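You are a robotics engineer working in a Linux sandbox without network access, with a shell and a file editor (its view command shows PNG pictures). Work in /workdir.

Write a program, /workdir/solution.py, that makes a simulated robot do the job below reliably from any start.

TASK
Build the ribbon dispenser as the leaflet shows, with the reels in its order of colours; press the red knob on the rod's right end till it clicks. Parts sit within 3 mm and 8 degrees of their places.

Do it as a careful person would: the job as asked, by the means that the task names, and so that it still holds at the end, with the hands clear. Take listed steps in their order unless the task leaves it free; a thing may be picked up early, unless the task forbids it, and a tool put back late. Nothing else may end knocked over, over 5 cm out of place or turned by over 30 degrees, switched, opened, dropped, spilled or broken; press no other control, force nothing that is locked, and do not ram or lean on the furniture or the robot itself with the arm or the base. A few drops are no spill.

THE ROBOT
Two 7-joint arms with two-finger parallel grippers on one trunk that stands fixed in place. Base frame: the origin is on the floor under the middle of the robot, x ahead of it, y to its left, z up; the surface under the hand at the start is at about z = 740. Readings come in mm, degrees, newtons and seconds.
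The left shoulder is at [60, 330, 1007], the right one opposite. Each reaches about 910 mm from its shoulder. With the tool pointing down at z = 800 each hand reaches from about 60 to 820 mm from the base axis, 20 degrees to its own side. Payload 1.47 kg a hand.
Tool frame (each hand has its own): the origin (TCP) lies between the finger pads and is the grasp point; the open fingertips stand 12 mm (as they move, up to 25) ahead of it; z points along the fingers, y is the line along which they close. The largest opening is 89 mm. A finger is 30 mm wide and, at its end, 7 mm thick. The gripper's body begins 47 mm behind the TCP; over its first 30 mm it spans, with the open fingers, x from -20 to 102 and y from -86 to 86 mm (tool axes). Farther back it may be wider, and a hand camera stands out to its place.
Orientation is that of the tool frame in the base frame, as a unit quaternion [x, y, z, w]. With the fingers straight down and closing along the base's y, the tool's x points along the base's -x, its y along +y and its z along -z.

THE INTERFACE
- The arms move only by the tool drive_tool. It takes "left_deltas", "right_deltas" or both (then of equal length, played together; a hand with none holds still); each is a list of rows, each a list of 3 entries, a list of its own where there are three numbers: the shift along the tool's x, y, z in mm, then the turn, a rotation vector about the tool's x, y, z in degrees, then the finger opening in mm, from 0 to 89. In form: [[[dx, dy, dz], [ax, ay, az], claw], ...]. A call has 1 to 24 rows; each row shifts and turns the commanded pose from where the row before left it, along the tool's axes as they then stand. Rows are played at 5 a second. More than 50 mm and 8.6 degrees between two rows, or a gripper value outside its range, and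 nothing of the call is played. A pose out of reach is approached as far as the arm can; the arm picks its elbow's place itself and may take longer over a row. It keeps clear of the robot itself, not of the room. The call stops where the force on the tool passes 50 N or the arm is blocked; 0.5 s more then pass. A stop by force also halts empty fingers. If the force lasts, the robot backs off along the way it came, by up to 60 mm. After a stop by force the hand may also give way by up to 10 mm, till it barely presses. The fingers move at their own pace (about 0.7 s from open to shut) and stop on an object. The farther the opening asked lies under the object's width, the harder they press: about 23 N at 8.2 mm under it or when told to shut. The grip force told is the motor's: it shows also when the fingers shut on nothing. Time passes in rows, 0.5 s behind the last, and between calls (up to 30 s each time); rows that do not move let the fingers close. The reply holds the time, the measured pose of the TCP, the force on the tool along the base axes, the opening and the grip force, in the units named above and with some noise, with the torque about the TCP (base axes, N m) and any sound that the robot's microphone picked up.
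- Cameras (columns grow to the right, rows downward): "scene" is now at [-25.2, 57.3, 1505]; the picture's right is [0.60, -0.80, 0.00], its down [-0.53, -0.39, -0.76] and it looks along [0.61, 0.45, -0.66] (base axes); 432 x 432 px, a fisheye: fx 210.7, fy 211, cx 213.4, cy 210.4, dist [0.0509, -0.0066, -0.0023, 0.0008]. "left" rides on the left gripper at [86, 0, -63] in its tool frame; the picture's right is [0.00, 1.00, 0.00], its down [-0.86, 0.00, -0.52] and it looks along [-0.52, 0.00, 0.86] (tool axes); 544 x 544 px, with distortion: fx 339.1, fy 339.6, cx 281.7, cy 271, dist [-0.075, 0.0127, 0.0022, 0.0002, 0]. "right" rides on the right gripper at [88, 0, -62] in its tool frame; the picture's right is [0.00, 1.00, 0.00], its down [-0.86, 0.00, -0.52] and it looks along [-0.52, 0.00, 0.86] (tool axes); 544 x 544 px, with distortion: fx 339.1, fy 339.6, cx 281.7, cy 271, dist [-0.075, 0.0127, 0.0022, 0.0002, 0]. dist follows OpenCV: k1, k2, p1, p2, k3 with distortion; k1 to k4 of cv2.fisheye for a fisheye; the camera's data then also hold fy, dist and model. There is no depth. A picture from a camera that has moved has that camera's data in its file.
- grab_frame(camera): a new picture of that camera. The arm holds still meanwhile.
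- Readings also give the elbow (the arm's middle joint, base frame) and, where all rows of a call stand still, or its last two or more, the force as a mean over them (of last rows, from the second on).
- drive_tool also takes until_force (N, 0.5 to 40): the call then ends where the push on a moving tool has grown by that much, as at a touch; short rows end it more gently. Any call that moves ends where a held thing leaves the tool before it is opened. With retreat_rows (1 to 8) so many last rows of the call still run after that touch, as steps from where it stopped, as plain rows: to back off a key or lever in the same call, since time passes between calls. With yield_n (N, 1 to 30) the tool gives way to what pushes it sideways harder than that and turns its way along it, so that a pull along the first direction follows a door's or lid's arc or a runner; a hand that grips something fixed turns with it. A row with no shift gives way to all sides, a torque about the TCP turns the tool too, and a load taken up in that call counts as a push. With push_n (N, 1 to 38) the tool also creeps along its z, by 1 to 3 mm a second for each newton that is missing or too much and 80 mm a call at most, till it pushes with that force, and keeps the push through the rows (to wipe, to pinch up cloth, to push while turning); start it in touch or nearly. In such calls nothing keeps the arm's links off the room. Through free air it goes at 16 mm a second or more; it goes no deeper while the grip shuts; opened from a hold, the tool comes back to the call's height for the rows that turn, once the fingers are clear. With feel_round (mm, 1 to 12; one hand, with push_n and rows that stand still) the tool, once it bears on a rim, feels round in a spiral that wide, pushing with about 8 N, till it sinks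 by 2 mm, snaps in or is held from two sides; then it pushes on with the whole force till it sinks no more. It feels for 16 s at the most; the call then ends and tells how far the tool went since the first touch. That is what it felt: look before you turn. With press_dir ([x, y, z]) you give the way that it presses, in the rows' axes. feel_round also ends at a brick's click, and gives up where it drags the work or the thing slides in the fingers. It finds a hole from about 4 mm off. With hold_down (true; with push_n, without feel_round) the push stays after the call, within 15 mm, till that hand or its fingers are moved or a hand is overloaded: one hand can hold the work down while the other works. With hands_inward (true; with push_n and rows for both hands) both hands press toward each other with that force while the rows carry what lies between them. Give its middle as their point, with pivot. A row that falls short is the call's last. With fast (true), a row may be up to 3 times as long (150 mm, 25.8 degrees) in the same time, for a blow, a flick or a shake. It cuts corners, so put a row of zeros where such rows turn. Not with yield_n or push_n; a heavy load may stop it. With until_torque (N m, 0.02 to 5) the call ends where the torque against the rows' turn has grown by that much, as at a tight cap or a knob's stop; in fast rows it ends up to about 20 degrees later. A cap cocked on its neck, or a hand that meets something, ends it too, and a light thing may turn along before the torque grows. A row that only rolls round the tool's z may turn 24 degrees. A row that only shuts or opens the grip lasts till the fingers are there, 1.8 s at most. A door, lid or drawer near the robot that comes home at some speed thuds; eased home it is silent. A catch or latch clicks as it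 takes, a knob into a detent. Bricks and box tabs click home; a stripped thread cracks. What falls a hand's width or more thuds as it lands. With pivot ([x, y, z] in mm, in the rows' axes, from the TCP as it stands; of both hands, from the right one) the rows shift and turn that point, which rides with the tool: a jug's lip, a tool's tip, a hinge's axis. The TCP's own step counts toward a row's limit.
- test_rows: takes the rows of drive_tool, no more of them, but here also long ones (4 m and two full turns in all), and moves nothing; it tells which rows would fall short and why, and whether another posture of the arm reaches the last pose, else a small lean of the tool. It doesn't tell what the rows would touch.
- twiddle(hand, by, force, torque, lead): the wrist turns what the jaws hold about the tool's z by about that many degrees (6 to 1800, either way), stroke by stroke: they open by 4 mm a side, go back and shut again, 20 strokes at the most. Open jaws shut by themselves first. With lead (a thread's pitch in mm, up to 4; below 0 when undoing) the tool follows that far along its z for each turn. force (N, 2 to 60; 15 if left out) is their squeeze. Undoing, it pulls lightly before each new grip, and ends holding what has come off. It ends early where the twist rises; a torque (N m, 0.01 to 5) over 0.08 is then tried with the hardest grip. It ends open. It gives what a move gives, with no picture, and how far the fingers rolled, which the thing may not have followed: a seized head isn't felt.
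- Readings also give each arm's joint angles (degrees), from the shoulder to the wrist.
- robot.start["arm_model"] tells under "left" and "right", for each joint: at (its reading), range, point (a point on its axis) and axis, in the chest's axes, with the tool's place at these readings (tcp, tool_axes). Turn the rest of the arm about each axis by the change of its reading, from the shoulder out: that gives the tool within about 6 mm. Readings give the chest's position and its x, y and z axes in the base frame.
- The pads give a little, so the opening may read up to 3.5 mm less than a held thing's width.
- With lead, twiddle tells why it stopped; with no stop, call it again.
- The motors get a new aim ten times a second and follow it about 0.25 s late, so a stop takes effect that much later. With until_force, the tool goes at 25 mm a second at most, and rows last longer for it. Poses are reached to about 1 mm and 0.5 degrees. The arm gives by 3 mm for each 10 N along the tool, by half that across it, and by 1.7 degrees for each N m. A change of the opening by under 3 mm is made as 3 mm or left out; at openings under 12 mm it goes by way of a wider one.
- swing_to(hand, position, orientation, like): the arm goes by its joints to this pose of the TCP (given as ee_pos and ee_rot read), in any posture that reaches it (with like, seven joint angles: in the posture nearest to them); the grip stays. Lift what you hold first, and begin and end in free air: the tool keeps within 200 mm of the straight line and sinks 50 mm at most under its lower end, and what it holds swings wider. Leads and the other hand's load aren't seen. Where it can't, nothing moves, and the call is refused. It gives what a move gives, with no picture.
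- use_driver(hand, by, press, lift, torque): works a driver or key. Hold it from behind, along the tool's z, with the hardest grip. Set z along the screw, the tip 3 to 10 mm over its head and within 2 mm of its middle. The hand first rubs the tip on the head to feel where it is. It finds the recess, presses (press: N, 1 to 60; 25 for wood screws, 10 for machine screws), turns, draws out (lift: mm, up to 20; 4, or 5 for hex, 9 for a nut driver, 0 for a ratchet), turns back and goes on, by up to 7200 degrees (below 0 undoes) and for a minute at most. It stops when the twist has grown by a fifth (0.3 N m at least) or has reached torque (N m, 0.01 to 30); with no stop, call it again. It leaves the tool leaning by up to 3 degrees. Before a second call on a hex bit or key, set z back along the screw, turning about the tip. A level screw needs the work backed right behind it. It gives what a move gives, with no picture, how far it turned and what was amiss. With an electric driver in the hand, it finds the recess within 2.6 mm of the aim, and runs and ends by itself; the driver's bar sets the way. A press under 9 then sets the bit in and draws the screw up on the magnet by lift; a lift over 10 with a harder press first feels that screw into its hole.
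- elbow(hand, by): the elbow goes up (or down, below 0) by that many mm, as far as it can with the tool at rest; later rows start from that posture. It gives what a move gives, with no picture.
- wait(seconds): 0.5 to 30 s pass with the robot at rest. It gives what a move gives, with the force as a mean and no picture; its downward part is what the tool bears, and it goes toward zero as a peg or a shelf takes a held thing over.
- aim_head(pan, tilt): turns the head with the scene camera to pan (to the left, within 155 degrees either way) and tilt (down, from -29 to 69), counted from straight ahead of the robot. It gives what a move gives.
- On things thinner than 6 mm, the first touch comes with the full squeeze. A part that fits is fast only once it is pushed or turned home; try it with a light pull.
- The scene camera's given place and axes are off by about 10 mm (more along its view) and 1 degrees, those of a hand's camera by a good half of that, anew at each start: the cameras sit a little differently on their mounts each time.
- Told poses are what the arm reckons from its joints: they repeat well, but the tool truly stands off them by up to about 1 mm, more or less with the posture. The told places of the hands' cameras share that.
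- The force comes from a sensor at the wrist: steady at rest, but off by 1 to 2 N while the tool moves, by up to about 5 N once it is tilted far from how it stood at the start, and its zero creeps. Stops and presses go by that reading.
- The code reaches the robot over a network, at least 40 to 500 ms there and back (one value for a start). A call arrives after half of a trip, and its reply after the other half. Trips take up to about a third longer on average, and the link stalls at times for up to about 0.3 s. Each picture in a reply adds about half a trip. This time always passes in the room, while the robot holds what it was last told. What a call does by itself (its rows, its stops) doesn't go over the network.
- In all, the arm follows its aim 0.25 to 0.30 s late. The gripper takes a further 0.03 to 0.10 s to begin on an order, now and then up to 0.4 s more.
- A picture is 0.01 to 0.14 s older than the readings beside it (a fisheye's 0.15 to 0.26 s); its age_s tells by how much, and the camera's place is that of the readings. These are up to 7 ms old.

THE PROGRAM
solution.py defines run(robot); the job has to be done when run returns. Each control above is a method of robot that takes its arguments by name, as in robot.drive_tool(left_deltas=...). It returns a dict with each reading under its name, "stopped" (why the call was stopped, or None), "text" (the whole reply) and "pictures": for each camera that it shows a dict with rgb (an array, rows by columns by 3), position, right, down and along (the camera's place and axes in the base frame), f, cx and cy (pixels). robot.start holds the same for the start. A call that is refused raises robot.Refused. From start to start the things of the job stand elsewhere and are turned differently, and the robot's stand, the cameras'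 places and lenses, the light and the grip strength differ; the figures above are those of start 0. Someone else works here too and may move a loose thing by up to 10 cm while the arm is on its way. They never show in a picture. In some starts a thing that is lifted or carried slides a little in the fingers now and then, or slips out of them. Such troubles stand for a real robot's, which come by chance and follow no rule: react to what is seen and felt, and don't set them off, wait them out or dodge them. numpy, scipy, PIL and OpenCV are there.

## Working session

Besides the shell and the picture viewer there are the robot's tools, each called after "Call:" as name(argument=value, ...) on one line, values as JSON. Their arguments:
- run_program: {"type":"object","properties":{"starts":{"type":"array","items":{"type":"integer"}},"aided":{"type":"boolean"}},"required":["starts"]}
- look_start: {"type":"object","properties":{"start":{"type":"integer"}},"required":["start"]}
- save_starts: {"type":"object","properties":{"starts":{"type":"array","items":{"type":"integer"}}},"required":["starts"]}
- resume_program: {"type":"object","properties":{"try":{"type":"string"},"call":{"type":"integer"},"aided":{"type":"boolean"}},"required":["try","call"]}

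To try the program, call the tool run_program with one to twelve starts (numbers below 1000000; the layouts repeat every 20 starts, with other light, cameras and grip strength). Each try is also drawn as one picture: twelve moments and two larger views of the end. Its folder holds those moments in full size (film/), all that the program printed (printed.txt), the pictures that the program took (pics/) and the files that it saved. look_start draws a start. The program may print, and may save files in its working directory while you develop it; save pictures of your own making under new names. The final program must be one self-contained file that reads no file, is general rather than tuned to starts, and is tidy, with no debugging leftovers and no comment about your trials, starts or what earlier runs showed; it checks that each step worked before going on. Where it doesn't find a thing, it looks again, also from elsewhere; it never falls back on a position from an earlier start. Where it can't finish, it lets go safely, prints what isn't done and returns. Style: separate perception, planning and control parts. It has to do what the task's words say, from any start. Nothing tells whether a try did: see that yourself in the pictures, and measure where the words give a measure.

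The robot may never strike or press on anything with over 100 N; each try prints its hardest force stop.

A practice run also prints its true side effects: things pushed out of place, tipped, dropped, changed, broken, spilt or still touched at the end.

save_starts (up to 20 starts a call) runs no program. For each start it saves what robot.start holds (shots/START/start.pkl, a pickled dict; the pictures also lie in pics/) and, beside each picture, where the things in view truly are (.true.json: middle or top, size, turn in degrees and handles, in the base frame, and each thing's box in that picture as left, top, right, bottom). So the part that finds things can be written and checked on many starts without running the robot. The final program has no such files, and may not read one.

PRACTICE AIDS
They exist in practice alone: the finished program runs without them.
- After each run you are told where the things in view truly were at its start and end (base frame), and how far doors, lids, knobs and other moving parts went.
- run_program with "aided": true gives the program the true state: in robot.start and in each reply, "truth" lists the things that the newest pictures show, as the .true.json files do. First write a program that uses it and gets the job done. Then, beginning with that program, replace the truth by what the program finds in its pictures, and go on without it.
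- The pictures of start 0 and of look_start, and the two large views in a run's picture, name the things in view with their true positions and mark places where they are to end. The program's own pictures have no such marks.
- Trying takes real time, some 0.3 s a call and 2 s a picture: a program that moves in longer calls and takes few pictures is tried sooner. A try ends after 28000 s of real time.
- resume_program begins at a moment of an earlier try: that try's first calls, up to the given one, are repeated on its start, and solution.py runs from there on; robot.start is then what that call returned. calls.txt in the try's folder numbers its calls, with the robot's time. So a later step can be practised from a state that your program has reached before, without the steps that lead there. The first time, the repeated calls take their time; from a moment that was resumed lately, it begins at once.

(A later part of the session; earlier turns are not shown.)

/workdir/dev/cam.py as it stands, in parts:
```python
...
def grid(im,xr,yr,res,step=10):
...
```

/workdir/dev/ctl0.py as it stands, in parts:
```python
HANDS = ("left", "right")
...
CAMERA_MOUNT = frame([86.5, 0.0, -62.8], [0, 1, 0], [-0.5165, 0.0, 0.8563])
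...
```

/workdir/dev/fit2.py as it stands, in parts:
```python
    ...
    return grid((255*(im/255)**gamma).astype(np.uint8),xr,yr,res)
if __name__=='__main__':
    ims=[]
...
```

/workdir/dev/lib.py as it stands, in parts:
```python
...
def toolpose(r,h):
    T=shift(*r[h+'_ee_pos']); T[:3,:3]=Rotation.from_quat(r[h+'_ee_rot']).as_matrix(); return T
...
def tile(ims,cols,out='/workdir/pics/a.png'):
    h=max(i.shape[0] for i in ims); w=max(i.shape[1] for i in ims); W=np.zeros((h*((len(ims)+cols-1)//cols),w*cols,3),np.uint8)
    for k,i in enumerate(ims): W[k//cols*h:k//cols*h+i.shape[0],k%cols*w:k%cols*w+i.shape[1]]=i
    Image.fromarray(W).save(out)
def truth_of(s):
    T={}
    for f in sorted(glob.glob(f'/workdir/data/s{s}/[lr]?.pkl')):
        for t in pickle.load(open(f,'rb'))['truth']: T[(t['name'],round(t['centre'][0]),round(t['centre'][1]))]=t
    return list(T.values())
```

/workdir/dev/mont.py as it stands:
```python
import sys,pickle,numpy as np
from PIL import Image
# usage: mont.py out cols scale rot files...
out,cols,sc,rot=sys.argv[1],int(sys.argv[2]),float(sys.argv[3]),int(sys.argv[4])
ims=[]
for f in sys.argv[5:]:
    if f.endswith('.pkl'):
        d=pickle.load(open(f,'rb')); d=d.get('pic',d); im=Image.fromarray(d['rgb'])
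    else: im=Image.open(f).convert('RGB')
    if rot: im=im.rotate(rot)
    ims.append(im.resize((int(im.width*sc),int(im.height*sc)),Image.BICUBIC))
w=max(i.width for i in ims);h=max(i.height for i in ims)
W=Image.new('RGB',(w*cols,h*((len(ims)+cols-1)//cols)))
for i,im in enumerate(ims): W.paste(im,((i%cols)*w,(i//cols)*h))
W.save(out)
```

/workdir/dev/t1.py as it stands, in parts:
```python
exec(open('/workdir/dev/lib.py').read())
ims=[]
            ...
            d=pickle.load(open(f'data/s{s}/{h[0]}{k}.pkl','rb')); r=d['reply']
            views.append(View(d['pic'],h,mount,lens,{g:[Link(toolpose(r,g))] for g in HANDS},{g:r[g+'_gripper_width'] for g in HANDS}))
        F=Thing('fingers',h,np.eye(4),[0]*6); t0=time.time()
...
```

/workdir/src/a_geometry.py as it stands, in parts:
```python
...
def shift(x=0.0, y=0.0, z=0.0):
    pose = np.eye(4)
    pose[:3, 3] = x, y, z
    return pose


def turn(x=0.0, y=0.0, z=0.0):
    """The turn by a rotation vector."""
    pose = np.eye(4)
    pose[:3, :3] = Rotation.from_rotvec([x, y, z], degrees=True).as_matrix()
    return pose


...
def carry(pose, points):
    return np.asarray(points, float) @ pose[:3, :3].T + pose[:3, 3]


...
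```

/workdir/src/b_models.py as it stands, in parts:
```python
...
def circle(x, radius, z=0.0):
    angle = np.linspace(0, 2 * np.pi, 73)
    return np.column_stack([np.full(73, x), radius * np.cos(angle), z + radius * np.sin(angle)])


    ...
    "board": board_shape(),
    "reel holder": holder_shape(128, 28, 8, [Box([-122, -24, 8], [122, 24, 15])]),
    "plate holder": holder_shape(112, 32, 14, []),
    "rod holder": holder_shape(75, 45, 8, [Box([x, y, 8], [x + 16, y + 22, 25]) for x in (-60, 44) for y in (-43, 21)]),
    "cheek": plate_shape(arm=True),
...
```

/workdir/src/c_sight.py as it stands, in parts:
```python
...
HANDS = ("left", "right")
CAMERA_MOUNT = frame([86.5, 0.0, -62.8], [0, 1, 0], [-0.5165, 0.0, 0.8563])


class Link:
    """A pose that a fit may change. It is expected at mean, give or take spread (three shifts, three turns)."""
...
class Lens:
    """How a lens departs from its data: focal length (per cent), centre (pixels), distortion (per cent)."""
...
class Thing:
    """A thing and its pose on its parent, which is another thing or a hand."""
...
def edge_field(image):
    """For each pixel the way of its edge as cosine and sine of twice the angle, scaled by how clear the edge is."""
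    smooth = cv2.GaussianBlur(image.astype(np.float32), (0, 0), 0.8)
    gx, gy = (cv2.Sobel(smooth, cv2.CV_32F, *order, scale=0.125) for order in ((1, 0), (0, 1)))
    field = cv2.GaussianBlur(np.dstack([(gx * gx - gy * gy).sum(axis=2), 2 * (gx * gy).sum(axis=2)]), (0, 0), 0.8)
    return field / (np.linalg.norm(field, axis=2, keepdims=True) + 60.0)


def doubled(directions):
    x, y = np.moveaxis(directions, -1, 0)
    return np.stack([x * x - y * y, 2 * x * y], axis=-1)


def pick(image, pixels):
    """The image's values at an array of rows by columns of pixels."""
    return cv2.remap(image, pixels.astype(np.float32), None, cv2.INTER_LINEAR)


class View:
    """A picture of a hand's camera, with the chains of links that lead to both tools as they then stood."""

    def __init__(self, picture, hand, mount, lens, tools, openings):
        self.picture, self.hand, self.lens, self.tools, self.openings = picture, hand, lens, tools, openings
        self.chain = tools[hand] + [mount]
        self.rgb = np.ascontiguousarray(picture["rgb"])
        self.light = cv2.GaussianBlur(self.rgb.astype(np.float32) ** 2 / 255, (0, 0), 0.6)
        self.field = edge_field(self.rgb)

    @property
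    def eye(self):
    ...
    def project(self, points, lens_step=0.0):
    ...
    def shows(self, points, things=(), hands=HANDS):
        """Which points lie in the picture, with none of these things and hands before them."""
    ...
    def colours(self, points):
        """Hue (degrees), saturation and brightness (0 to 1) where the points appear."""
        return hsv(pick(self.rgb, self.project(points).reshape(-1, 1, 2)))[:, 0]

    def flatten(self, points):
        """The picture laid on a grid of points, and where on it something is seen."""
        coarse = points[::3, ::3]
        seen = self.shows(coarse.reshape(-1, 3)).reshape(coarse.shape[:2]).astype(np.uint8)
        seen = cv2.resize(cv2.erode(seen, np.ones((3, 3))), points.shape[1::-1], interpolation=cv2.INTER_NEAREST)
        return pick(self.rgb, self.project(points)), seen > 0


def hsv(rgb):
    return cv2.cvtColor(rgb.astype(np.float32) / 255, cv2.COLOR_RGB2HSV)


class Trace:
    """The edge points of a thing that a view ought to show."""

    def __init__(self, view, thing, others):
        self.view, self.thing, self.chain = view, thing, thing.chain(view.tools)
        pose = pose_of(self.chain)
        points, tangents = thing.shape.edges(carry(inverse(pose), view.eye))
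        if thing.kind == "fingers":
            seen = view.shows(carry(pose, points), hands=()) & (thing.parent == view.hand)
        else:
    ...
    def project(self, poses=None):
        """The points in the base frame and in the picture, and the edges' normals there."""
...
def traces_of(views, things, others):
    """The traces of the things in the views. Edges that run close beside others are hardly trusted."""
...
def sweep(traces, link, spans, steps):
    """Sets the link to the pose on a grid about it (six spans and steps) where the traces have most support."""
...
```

```bash
cd /workdir; cat > dev/t2.py <<'E'
exec(open('/workdir/dev/lib.py').read())
def load(s,names):
    mount={h:Link(CAMERA_MOUNT,[8,8,10,.5,.5,.5]) for h in HANDS}; lens={h:Lens() for h in HANDS}; views=[]
    for n in names:
        d=pickle.load(open(f'data/s{s}/{n}.pkl','rb')); r=d['reply']; h=d['hand']
        views.append(View(d['pic'],h,mount[h],lens[h],{g:[Link(toolpose(r,g))] for g in HANDS},{g:r[g+'_gripper_width'] for g in HANDS}))
    for h in HANDS:
        F=Thing('fingers',h,np.eye(4),[0]*6); V=[v for v in views if v.hand==h]
        sweep(traces_of(V[:2],[F],[]),mount[h],[21,21,28,0,0,0],[1.5,1.5,2.5,1,1,1]); fit(traces_of(V,[F],[]),[mount[h]],(5,4,3,2,2))
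    return views
CELL=2.0
def table_grid(z):
    x,y=np.meshgrid(np.arange(120,900,CELL),np.arange(-520,620,CELL)); return np.dstack([x,y,np.full(x.shape,z)])
@functools.cache
def stencils(kind,top):
    sh=SHAPES[kind]; k=np.abs(sh.points[:,2]-top)<.1; P=sh.points[k]; T=sh.tangents[k]; r=int(np.linalg.norm(P[:,:2],axis=1).max()/CELL)+2; out=[]
    for yaw in np.arange(0,360 if kind=='board' else 180,4.):
        R=turn(z=yaw); c=np.round(carry(R,P)[:,:2]/CELL).astype(int)+r; t=np.zeros((2*r+1,2*r+1,2),np.float32)
        np.add.at(t,(c[:,1],c[:,0]),doubled(carry(R,T)[:,:2])/-len(P)); out.append((yaw,t))
    return r,out
def scan(v,kind,top,n=4):
    G=table_grid(740+top); im,seen=v.flatten(G); f=edge_field(im)*seen[...,None]; r,st=stencils(kind,top)
    x,y,w,h=cv2.boundingRect(seen.astype(np.uint8)); f=np.pad(f[y:y+h,x:x+w],((r,r),(r,r),(0,0))); G=G[y:y+h,x:x+w]
    S=np.array([cv2.matchTemplate(f,t,cv2.TM_CCORR) for _,t in st]); best=S.max(0); arg=S.argmax(0); out=[]
    for _ in range(n):
        i,j=np.unravel_index(best.argmax(),best.shape); out.append((best[i,j],*G[i,j,:2],st[arg[i,j]][0])); cv2.circle(best,(int(j),int(i)),12,0,-1)
    return np.array(out)
if __name__=='__main__':
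  for s in range(20):
    views=load(s,['l0','r0']); T={t['name']:t for t in truth_of(s)}; line=f'{s} '
    for kind,top,nm in(('board',14,'dispenser board'),('reel holder',8,'reel holder'),('plate holder',14,'upright holder'),('rod holder',8,'rod holder')):
        c=T.get(nm,T['rod knob'])['centre']; line+='| '
        for v in views:
            t0=time.time(); C=scan(v,kind,top); d=np.hypot(C[:,1]-c[0],C[:,2]-c[1]); k=d.argmin()
            line+=(f'#{k} {C[k,0]:.2f}/{C[0 if k else 1,0]:.2f} d{d[k]:2.0f} ' if d[k]<25 else f'-- ----/{C[0,0]:.2f} --- ')
    print(line,round(time.time()-t0,2))
E
python3 dev/t2.py
```

```text
0 | #0 0.85/0.56 d 2 #3 0.40/0.47 d 2 | -- ----/0.47 --- -- ----/0.48 --- | -- ----/0.52 --- #0 0.66/0.59 d 1 | -- ----/0.73 --- #1 0.60/0.61 d13  0.33
1 | #0 0.69/0.49 d 1 #0 0.75/0.54 d 5 | -- ----/0.61 --- #3 0.52/0.59 d 2 | -- ----/0.65 --- #3 0.56/0.64 d 4 | #0 0.63/0.54 d 3 #2 0.60/0.79 d 6  0.37
2 | #0 0.76/0.53 d 4 #0 0.72/0.51 d 2 | -- ----/0.49 --- -- ----/0.60 --- | -- ----/0.56 --- #2 0.61/0.64 d 5 | -- ----/0.67 --- #2 0.61/0.71 d 1  0.33
3 | #0 0.78/0.57 d 0 #0 0.76/0.60 d 0 | -- ----/0.61 --- -- ----/0.55 --- | -- ----/0.66 --- #1 0.59/0.64 d 3 | #0 0.68/0.64 d 8 #1 0.71/0.79 d10  0.36
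4 | #0 0.80/0.55 d 2 #0 0.69/0.53 d 2 | -- ----/0.49 --- -- ----/0.58 --- | -- ----/0.48 --- #0 0.65/0.62 d 3 | -- ----/0.68 --- #0 0.64/0.62 d 7  0.37
5 | #0 0.81/0.56 d 4 #0 0.76/0.53 d 4 | -- ----/0.62 --- -- ----/0.60 --- | -- ----/0.62 --- -- ----/0.66 --- | #1 0.70/0.71 d 1 #3 0.59/0.68 d 1  0.36
6 | #3 0.43/0.49 d 4 #0 0.56/0.49 d 7 | #2 0.53/0.57 d18 #1 0.59/0.62 d22 | -- ----/0.64 --- -- ----/0.73 --- | #0 0.62/0.47 d 3 #1 0.63/0.72 d 6  0.36
7 | #0 0.80/0.56 d 2 #0 0.81/0.55 d 1 | -- ----/0.57 --- -- ----/0.63 --- | -- ----/0.58 --- #2 0.62/0.68 d 4 | -- ----/0.72 --- #3 0.67/0.71 d 6  0.34
8 | #0 0.55/0.49 d 5 #0 0.77/0.58 d 5 | -- ----/0.48 --- -- ----/0.62 --- | -- ----/0.55 --- #2 0.61/0.65 d15 | #2 0.59/0.68 d10 #0 0.70/0.64 d 6  0.37
9 | #0 0.69/0.50 d 1 #0 0.79/0.54 d 1 | -- ----/0.46 --- -- ----/0.58 --- | -- ----/0.50 --- #3 0.54/0.61 d 3 | -- ----/0.58 --- #3 0.62/0.72 d 5  0.38
10 | #0 0.59/0.49 d 1 #0 0.51/0.41 d 2 | -- ----/0.61 --- -- ----/0.48 --- | -- ----/0.69 --- #0 0.55/0.52 d 6 | #0 0.61/0.59 d 1 #0 0.59/0.54 d10  0.39
11 | #0 0.54/0.49 d 4 #0 0.70/0.52 d 4 | -- ----/0.50 --- -- ----/0.58 --- | #0 0.55/0.53 d22 #2 0.59/0.64 d10 | #1 0.56/0.62 d 2 #2 0.63/0.65 d13  0.4
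12 | #0 0.76/0.57 d 1 #0 0.71/0.53 d 3 | -- ----/0.60 --- -- ----/0.56 --- | -- ----/0.72 --- -- ----/0.61 --- | #1 0.61/0.62 d 7 #1 0.63/0.80 d 6  0.38
13 | #0 0.78/0.58 d 3 #0 0.77/0.55 d 1 | -- ----/0.49 --- -- ----/0.55 --- | -- ----/0.57 --- #1 0.57/0.61 d 1 | -- ----/0.72 --- #2 0.62/0.70 d 2  0.39
14 | #0 0.71/0.51 d 5 #0 0.81/0.58 d 3 | -- ----/0.48 --- -- ----/0.59 --- | -- ----/0.56 --- #2 0.59/0.64 d 2 | #1 0.53/0.54 d 1 #3 0.61/0.74 d 1  0.39
15 | #0 0.67/0.50 d 1 #0 0.68/0.52 d 6 | #2 0.52/0.58 d 6 #2 0.53/0.59 d 2 | -- ----/0.65 --- #3 0.56/0.66 d 4 | #0 0.61/0.60 d 3 #1 0.58/0.75 d 6  0.38
16 | #0 0.82/0.54 d 3 #0 0.57/0.53 d 3 | -- ----/0.57 --- -- ----/0.52 --- | -- ----/0.63 --- #1 0.57/0.58 d 2 | #2 0.63/0.70 d 7 #1 0.61/0.62 d 5  0.4
17 | #0 0.54/0.43 d 2 #0 0.54/0.49 d 3 | #1 0.50/0.55 d21 #2 0.49/0.53 d15 | -- ----/0.64 --- #3 0.46/0.67 d 2 | #0 0.63/0.58 d 4 #1 0.65/0.70 d11  0.38
18 | #0 0.69/0.48 d 2 #0 0.74/0.54 d 0 | #3 0.49/0.59 d12 -- ----/0.62 --- | -- ----/0.66 --- #3 0.55/0.63 d 1 | #0 0.63/0.59 d 1 #3 0.59/0.78 d 4  0.36
19 | #0 0.75/0.56 d 2 #0 0.59/0.51 d 4 | -- ----/0.57 --- -- ----/0.52 --- | -- ----/0.65 --- #3 0.53/0.60 d 2 | #1 0.65/0.67 d 6 #1 0.61/0.61 d 4  0.34
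```

```bash
cd /workdir; cat > dev/t3.py <<'E'
exec(open('/workdir/dev/t2.py').read().split("if __name__")[0])
ims=[]
for s in (0,5,10,11,15,17):
    views=load(s,['l0','r0']); row=[]
    for v in views:
        G=table_grid(748); im,seen=v.flatten(G); L=np.log(cv2.GaussianBlur(im.astype(np.float32),(0,0),.7)+8)
        f=np.dstack([L[...,0]-L[...,1],L[...,1]-L[...,2],L[...,1]]); work=seen&(G[...,0]>280)&(G[...,0]<620)
        m=np.median(f[work],axis=0); d=f-m
        brown=(d[...,0]>.06)&(d[...,0]<.6)&(d[...,2]<-.5)&(d[...,1]<.1)&(d[...,1]>-.6)
        other=(np.abs(d[...,0])>.15)|(np.abs(d[...,1])>.22)
        o=np.dstack([brown*255,other*160,seen*60]).astype(np.uint8)*seen[...,None]
        row.append(np.hstack([(im*seen[...,None]).transpose(1,0,2)[::-1,::-1][:,30:-60],o.transpose(1,0,2)[::-1,::-1][:,30:-60]]))
        T={t['name']:t for t in truth_of(s)}; c=T['rod knob']['centre']; k=(np.hypot(G[...,0]-c[0],G[...,1]-c[1])<22)&(np.hypot(G[...,0]-c[0],G[...,1]-c[1])>17)&seen
        print(s,m,np.median(d[k],axis=0) if k.any() else '')
    ims+=row
tile([cv2.resize(i,None,fx=.8,fy=.8,interpolation=cv2.INTER_AREA) for i in ims],2)
E
python3 dev/t3.py
```

```text
0 [0.26 0.41 5.03] [ 0.21 -0.06 -0.97]
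0 [0.27 0.37 4.67] [ 0.2  -0.11 -0.51]
5 [0.25 0.38 4.79] [ 0.25 -0.03 -0.96]
5 [0.22 0.36 4.6 ] [ 0.2  -0.07 -0.64]
10 [0.16 0.25 5.08] [ 0.21  0.   -0.98]
10 [0.13 0.24 4.91] [ 0.22 -0.   -0.95]
11 [0.22 0.29 4.8 ] [ 0.3   0.05 -1.1 ]
11 [0.13 0.24 4.89] [ 0.22  0.   -0.96]
15 [0.23 0.38 4.93] [ 0.25 -0.01 -1.09]
15 [0.22 0.35 4.93] [ 0.27  0.01 -1.03]
17 [0.19 0.3  4.94] [ 0.27 -0.02 -1.19]
17 [0.32 0.36 4.79] [ 0.22 -0.02 -0.79]
```

View /workdir/pics/a.png

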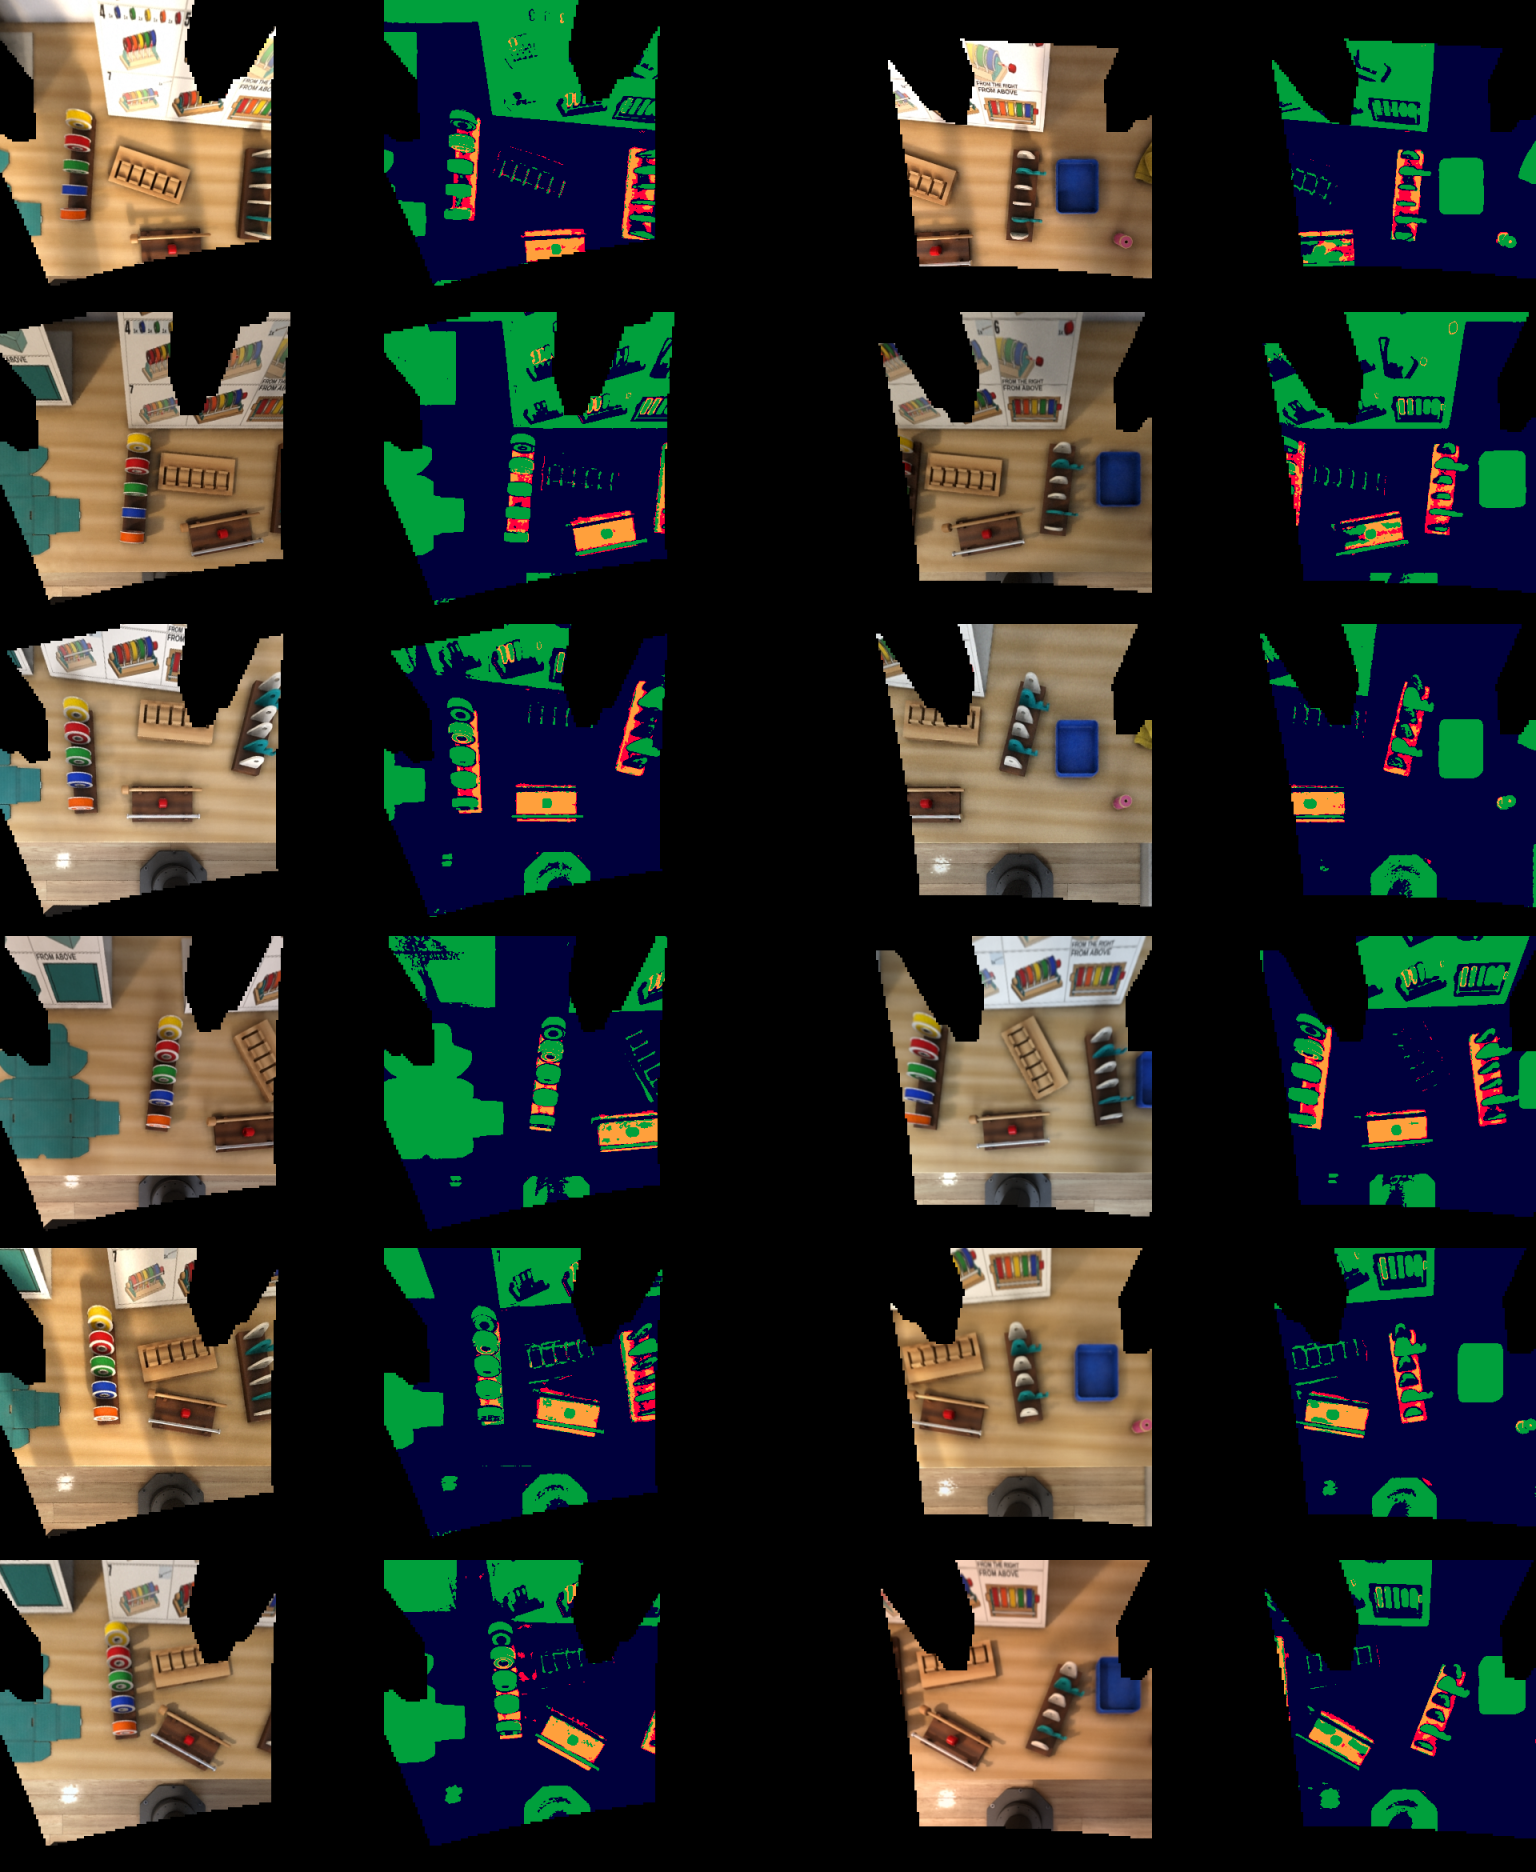

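```bash
cd /workdir; python3 - <<'E'
s=open('src/c_sight.py').read()
s=s.replace('''        self.field = edge_field(self.rgb)
''','''        self.field = edge_field(self.rgb)
        self.balanced = balance(self.rgb)
''')
s=s.replace('''        return hsv(pick(self.rgb, self.project(points).reshape(-1, 1, 2)))[:, 0]''','''        return hsv(pick(self.balanced, self.project(points).reshape(-1, 1, 2)))[:, 0]''')
s=s.replace('''        return pick(self.rgb, self.project(points)), seen > 0


def hsv(rgb):
    return cv2.cvtColor(rgb.astype(np.float32) / 255, cv2.COLOR_RGB2HSV)
''','''        return pick(self.balanced, self.project(points)), seen > 0
''')
s=s.replace('''class View:''','''def hsv(rgb):
    return cv2.cvtColor(rgb.astype(np.float32) / 255, cv2.COLOR_RGB2HSV)


def balance(rgb):
    """The picture with its colour cast and exposure evened out by the wood that it shows."""
    hue, saturation, brightness = np.moveaxis(hsv(rgb[::4, ::4]), -1, 0)
    wood = rgb[::4, ::4][(hue > 20) & (hue < 52) & (saturation > 0.22) & (saturation < 0.7) & (brightness > 0.3)]
    gain = np.array(WOOD) / np.median(wood, axis=0) if len(wood) > 300 else 1.0
    return np.clip(cv2.GaussianBlur(rgb, (0, 0), 0.6) * gain, 0, 255).astype(np.uint8)


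class View:''')
s=s.replace('''-0.5165, 0.0, 0.8563])
''','''-0.5165, 0.0, 0.8563])
WOOD = (160, 128, 90)
''')
open('src/c_sight.py','w').write(s)
E
cat > dev/t4.py <<'E'
exec(open('/workdir/dev/t2.py').read().split("if __name__")[0])
from collections import defaultdict
C=defaultdict(list)
for s in range(20):
    views=load(s,['l0','r0','l2','r2']); T=truth_of(s); reels=sorted([t for t in T if t['name']=='ribbon reel'],key=lambda t:t['centre'][0])
    for v in views:
        def add(n,P):
            P=np.array(P,float).reshape(-1,3); k=v.shows(P)
            if k.all(): c=v.colours(P); c[:,0]=(c[:,0]+60)%360-60; C[n].append(np.median(c,axis=0))
        for i,t in enumerate(reels): add('reel%d'%i,np.array(t['centre'])+[[0,0,20],[0,10,18],[0,-10,18]])
        for t in T:
            c=np.array(t['centre'],float); F=shift(*c)@turn(z=t['yaw'])
            if t['name']=='rod knob': add('knob',c); add('brown',carry(F,[[0,40,-11],[0,-40,-11],[0,30,-11]]))
            if t['name']=='reel divider': add('div',carry(F,[[0,0,0],[0,10,-5],[0,-10,-5]]))
            if t['name']=='end cheek': add('cheek',carry(F,[[0,15,0],[0,25,-5],[0,5,-5]]))
            if t['name']=='dispenser board': add('board',carry(F,[[0,-30,4],[40,-30,4],[-40,-30,4]]))
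            if t['name']=='dispenser leaflet': add('leaf',carry(F,[[x,-93,-127] for x in range(-60,60,10)]))
for k,v in C.items(): print(k,len(v),*np.percentile(v,[0,5,50,95,100],axis=0).T)
E
python3 dev/t4.py; python3 dev/mont.py pics/a.png 2 1.4 180 runs/003_start0/v0.pkl data/s5/r1.pkl
```

```text
Traceback (most recent call last):
  File "/workdir/dev/t4.py", line 12, in <module>
    c=np.array(t['centre'],float); F=shift(*c)@turn(z=t['yaw'])
                                                      ~^^^^^^^
KeyError: 'yaw'
```

View /workdir/pics/a.png

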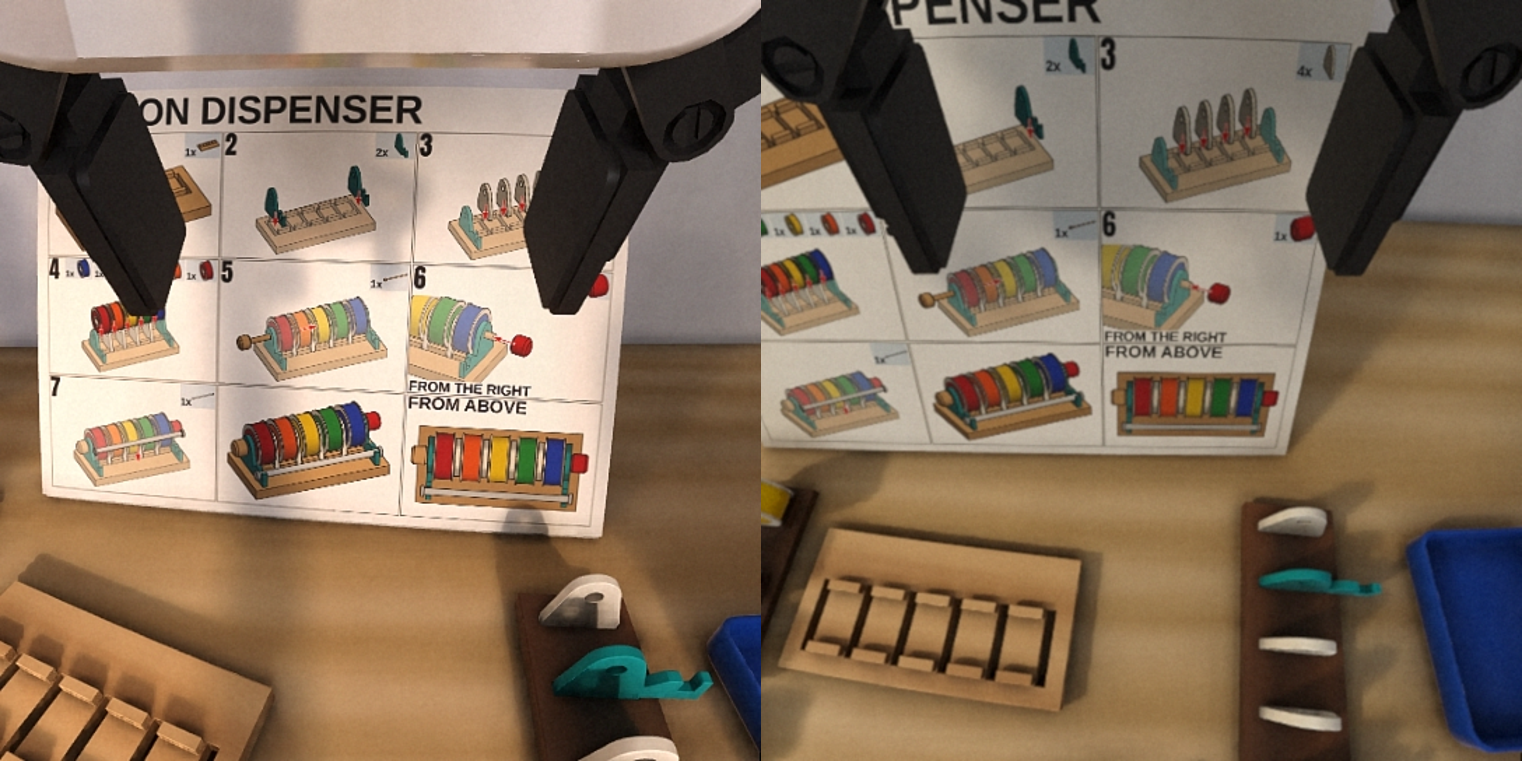

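```bash
cd /workdir; sed -i "s/turn(z=t\['yaw'\])/turn(z=t.get('yaw',0))/" dev/t4.py; python3 dev/t4.py; cat > dev/t5.py <<'E'
exec(open('/workdir/dev/t2.py').read().split("if __name__")[0])
sys.path.insert(0,'dev'); from cam import grid
ims=[]
for s in (5,13):
  views=load(s,['l1','r1','l0','r0']); t=[t for t in truth_of(s) if t['name']=='dispenser leaflet'][0]
  for v in views[:2]:
    F=shift(*t['centre'][:2],740)@turn(z=t['yaw'])@shift(y=-96.5)@turn(x=70)
    x,y=np.meshgrid(np.arange(-240,240,.7),np.arange(300,-20,-.7)); im,seen=v.flatten(carry(F,np.dstack([x,y,0*x])))
    ims.append(grid(im,(-240,240),(-20,300),.7,30))
tile(ims,2)
E
python3 dev/t5.py
```

```text
reel0 44 [17.71 19.03 20.11 22.   24.33] [0.88 0.9  0.93 0.96 0.97] [0.63 0.69 0.82 0.92 1.  ]
reel1 49 [226.86 227.   228.26 229.29 229.71] [0.8  0.8  0.83 0.86 0.86] [0.42 0.48 0.58 0.72 0.82]
reel2 50 [122.55 123.08 127.28 128.87 130.43] [0.68 0.69 0.73 0.76 0.76] [0.34 0.37 0.45 0.53 0.6 ]
reel3 47 [-1.78 -1.62 -0.88  0.62  3.6 ] [0.6  0.8  0.87 0.89 0.9 ] [0.47 0.52 0.6  0.7  0.85]
reel4 38 [45.11 46.23 47.78 48.83 48.96] [0.74 0.82 0.99 1.   1.  ] [0.66 0.68 0.77 0.85 0.96]
board 66 [29.01 29.14 30.35 31.66 32.13] [0.46 0.49 0.51 0.55 0.56] [0.53 0.58 0.69 0.82 1.  ]
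cheek 80 [175.61 176.46 180.   183.65 185.  ] [0.44 0.5  0.79 0.88 0.9 ] [0.16 0.19 0.33 0.5  0.63]
div 161 [25.26 27.27 32.73 46.67 94.29] [0.06 0.09 0.15 0.2  0.37] [0.15 0.32 0.59 0.9  1.  ]
knob 66 [-2.73 -2.23 -1.36 -0.43  1.03] [0.75 0.88 0.91 0.93 0.94] [0.43 0.48 0.62 0.73 0.75]
brown 62 [16.15 17.16 19.22 20.81 21.  ] [0.45 0.48 0.54 0.61 0.65] [0.22 0.23 0.29 0.39 0.41]
leaf 32 [ 14.57  15.99  27.69 147.56 274.29] [0.01 0.02 0.08 0.11 0.12] [0.55 0.66 0.78 0.9  0.91]
```

View /workdir/pics/a.png

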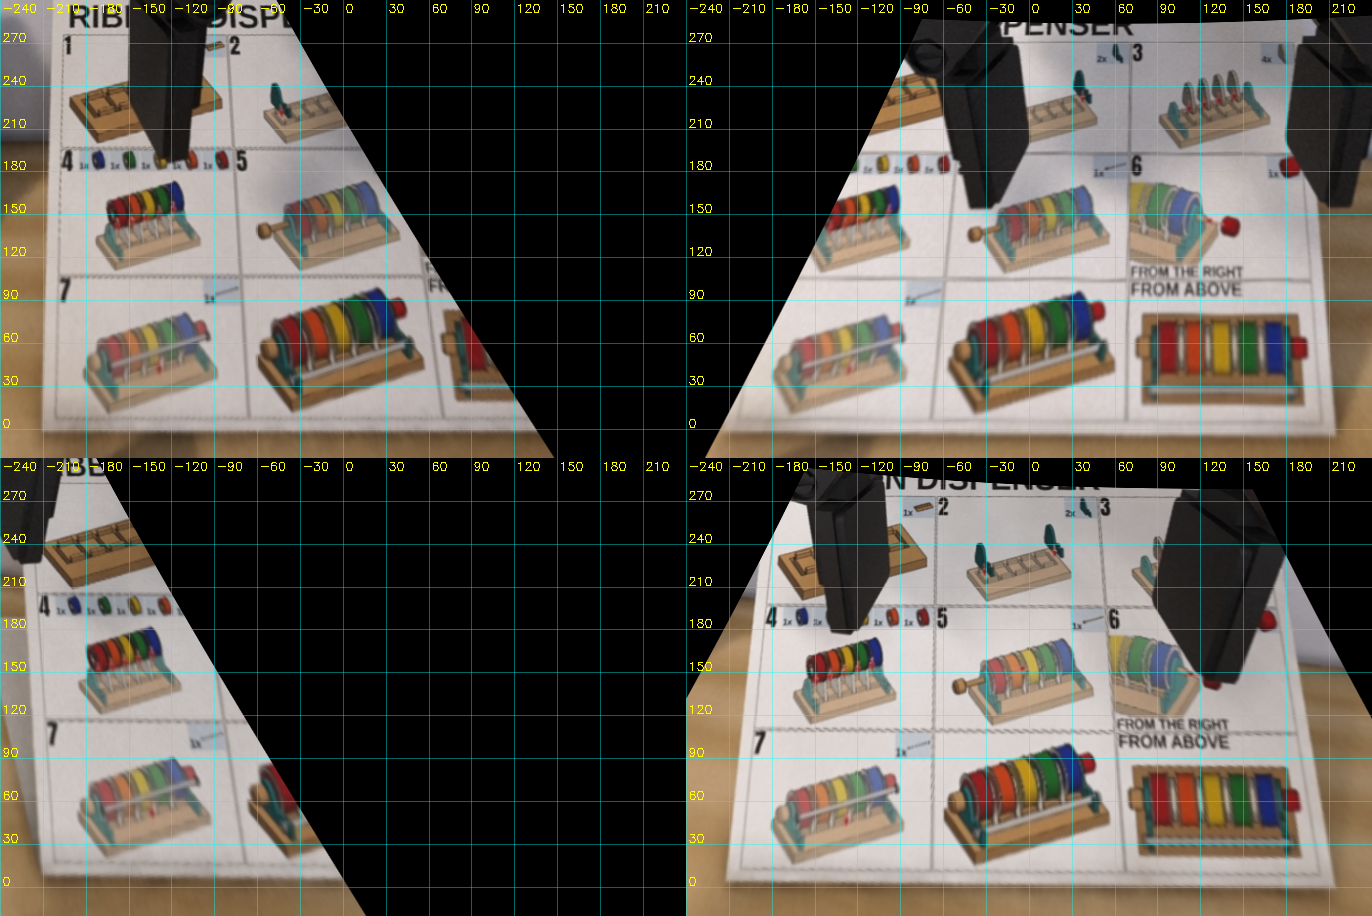

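```bash
cd /workdir; cat > dev/t5.py <<'E'
exec(open('/workdir/dev/t2.py').read().split("if __name__")[0])
sys.path.insert(0,'dev'); from cam import grid
ims=[]
s=13
views=load(s,['l1','r1','l0','r0']); t=[t for t in truth_of(s) if t['name']=='dispenser leaflet'][0]
for a in (55,60):
  for v in views[1:2]:
    F=shift(*t['centre'][:2],740)@turn(z=t['yaw']+90)@turn(z=-90)@shift(y=-95)@turn(x=a)
    x,y=np.meshgrid(np.arange(-240,240,.7),np.arange(340,-20,-.7)); im,seen=v.flatten(carry(F,np.dstack([x,y,0*x])))
    ims.append(grid(im,(-240,240),(-20,340),.7,30))
tile(ims,2)
E
python3 dev/t5.py; python3 - <<'E'
import glob,json
S=set()
for f in glob.glob('/workdir/shots/*/pics/*.true.json'):
    d=json.load(open(f)); d=d if isinstance(d,list) else d.get('things',d)
    for t in d:
        if 'leaflet' in t['name']: S.add((t['name'],tuple(t['size'])))
print(S)
E
```

```text
set()
```

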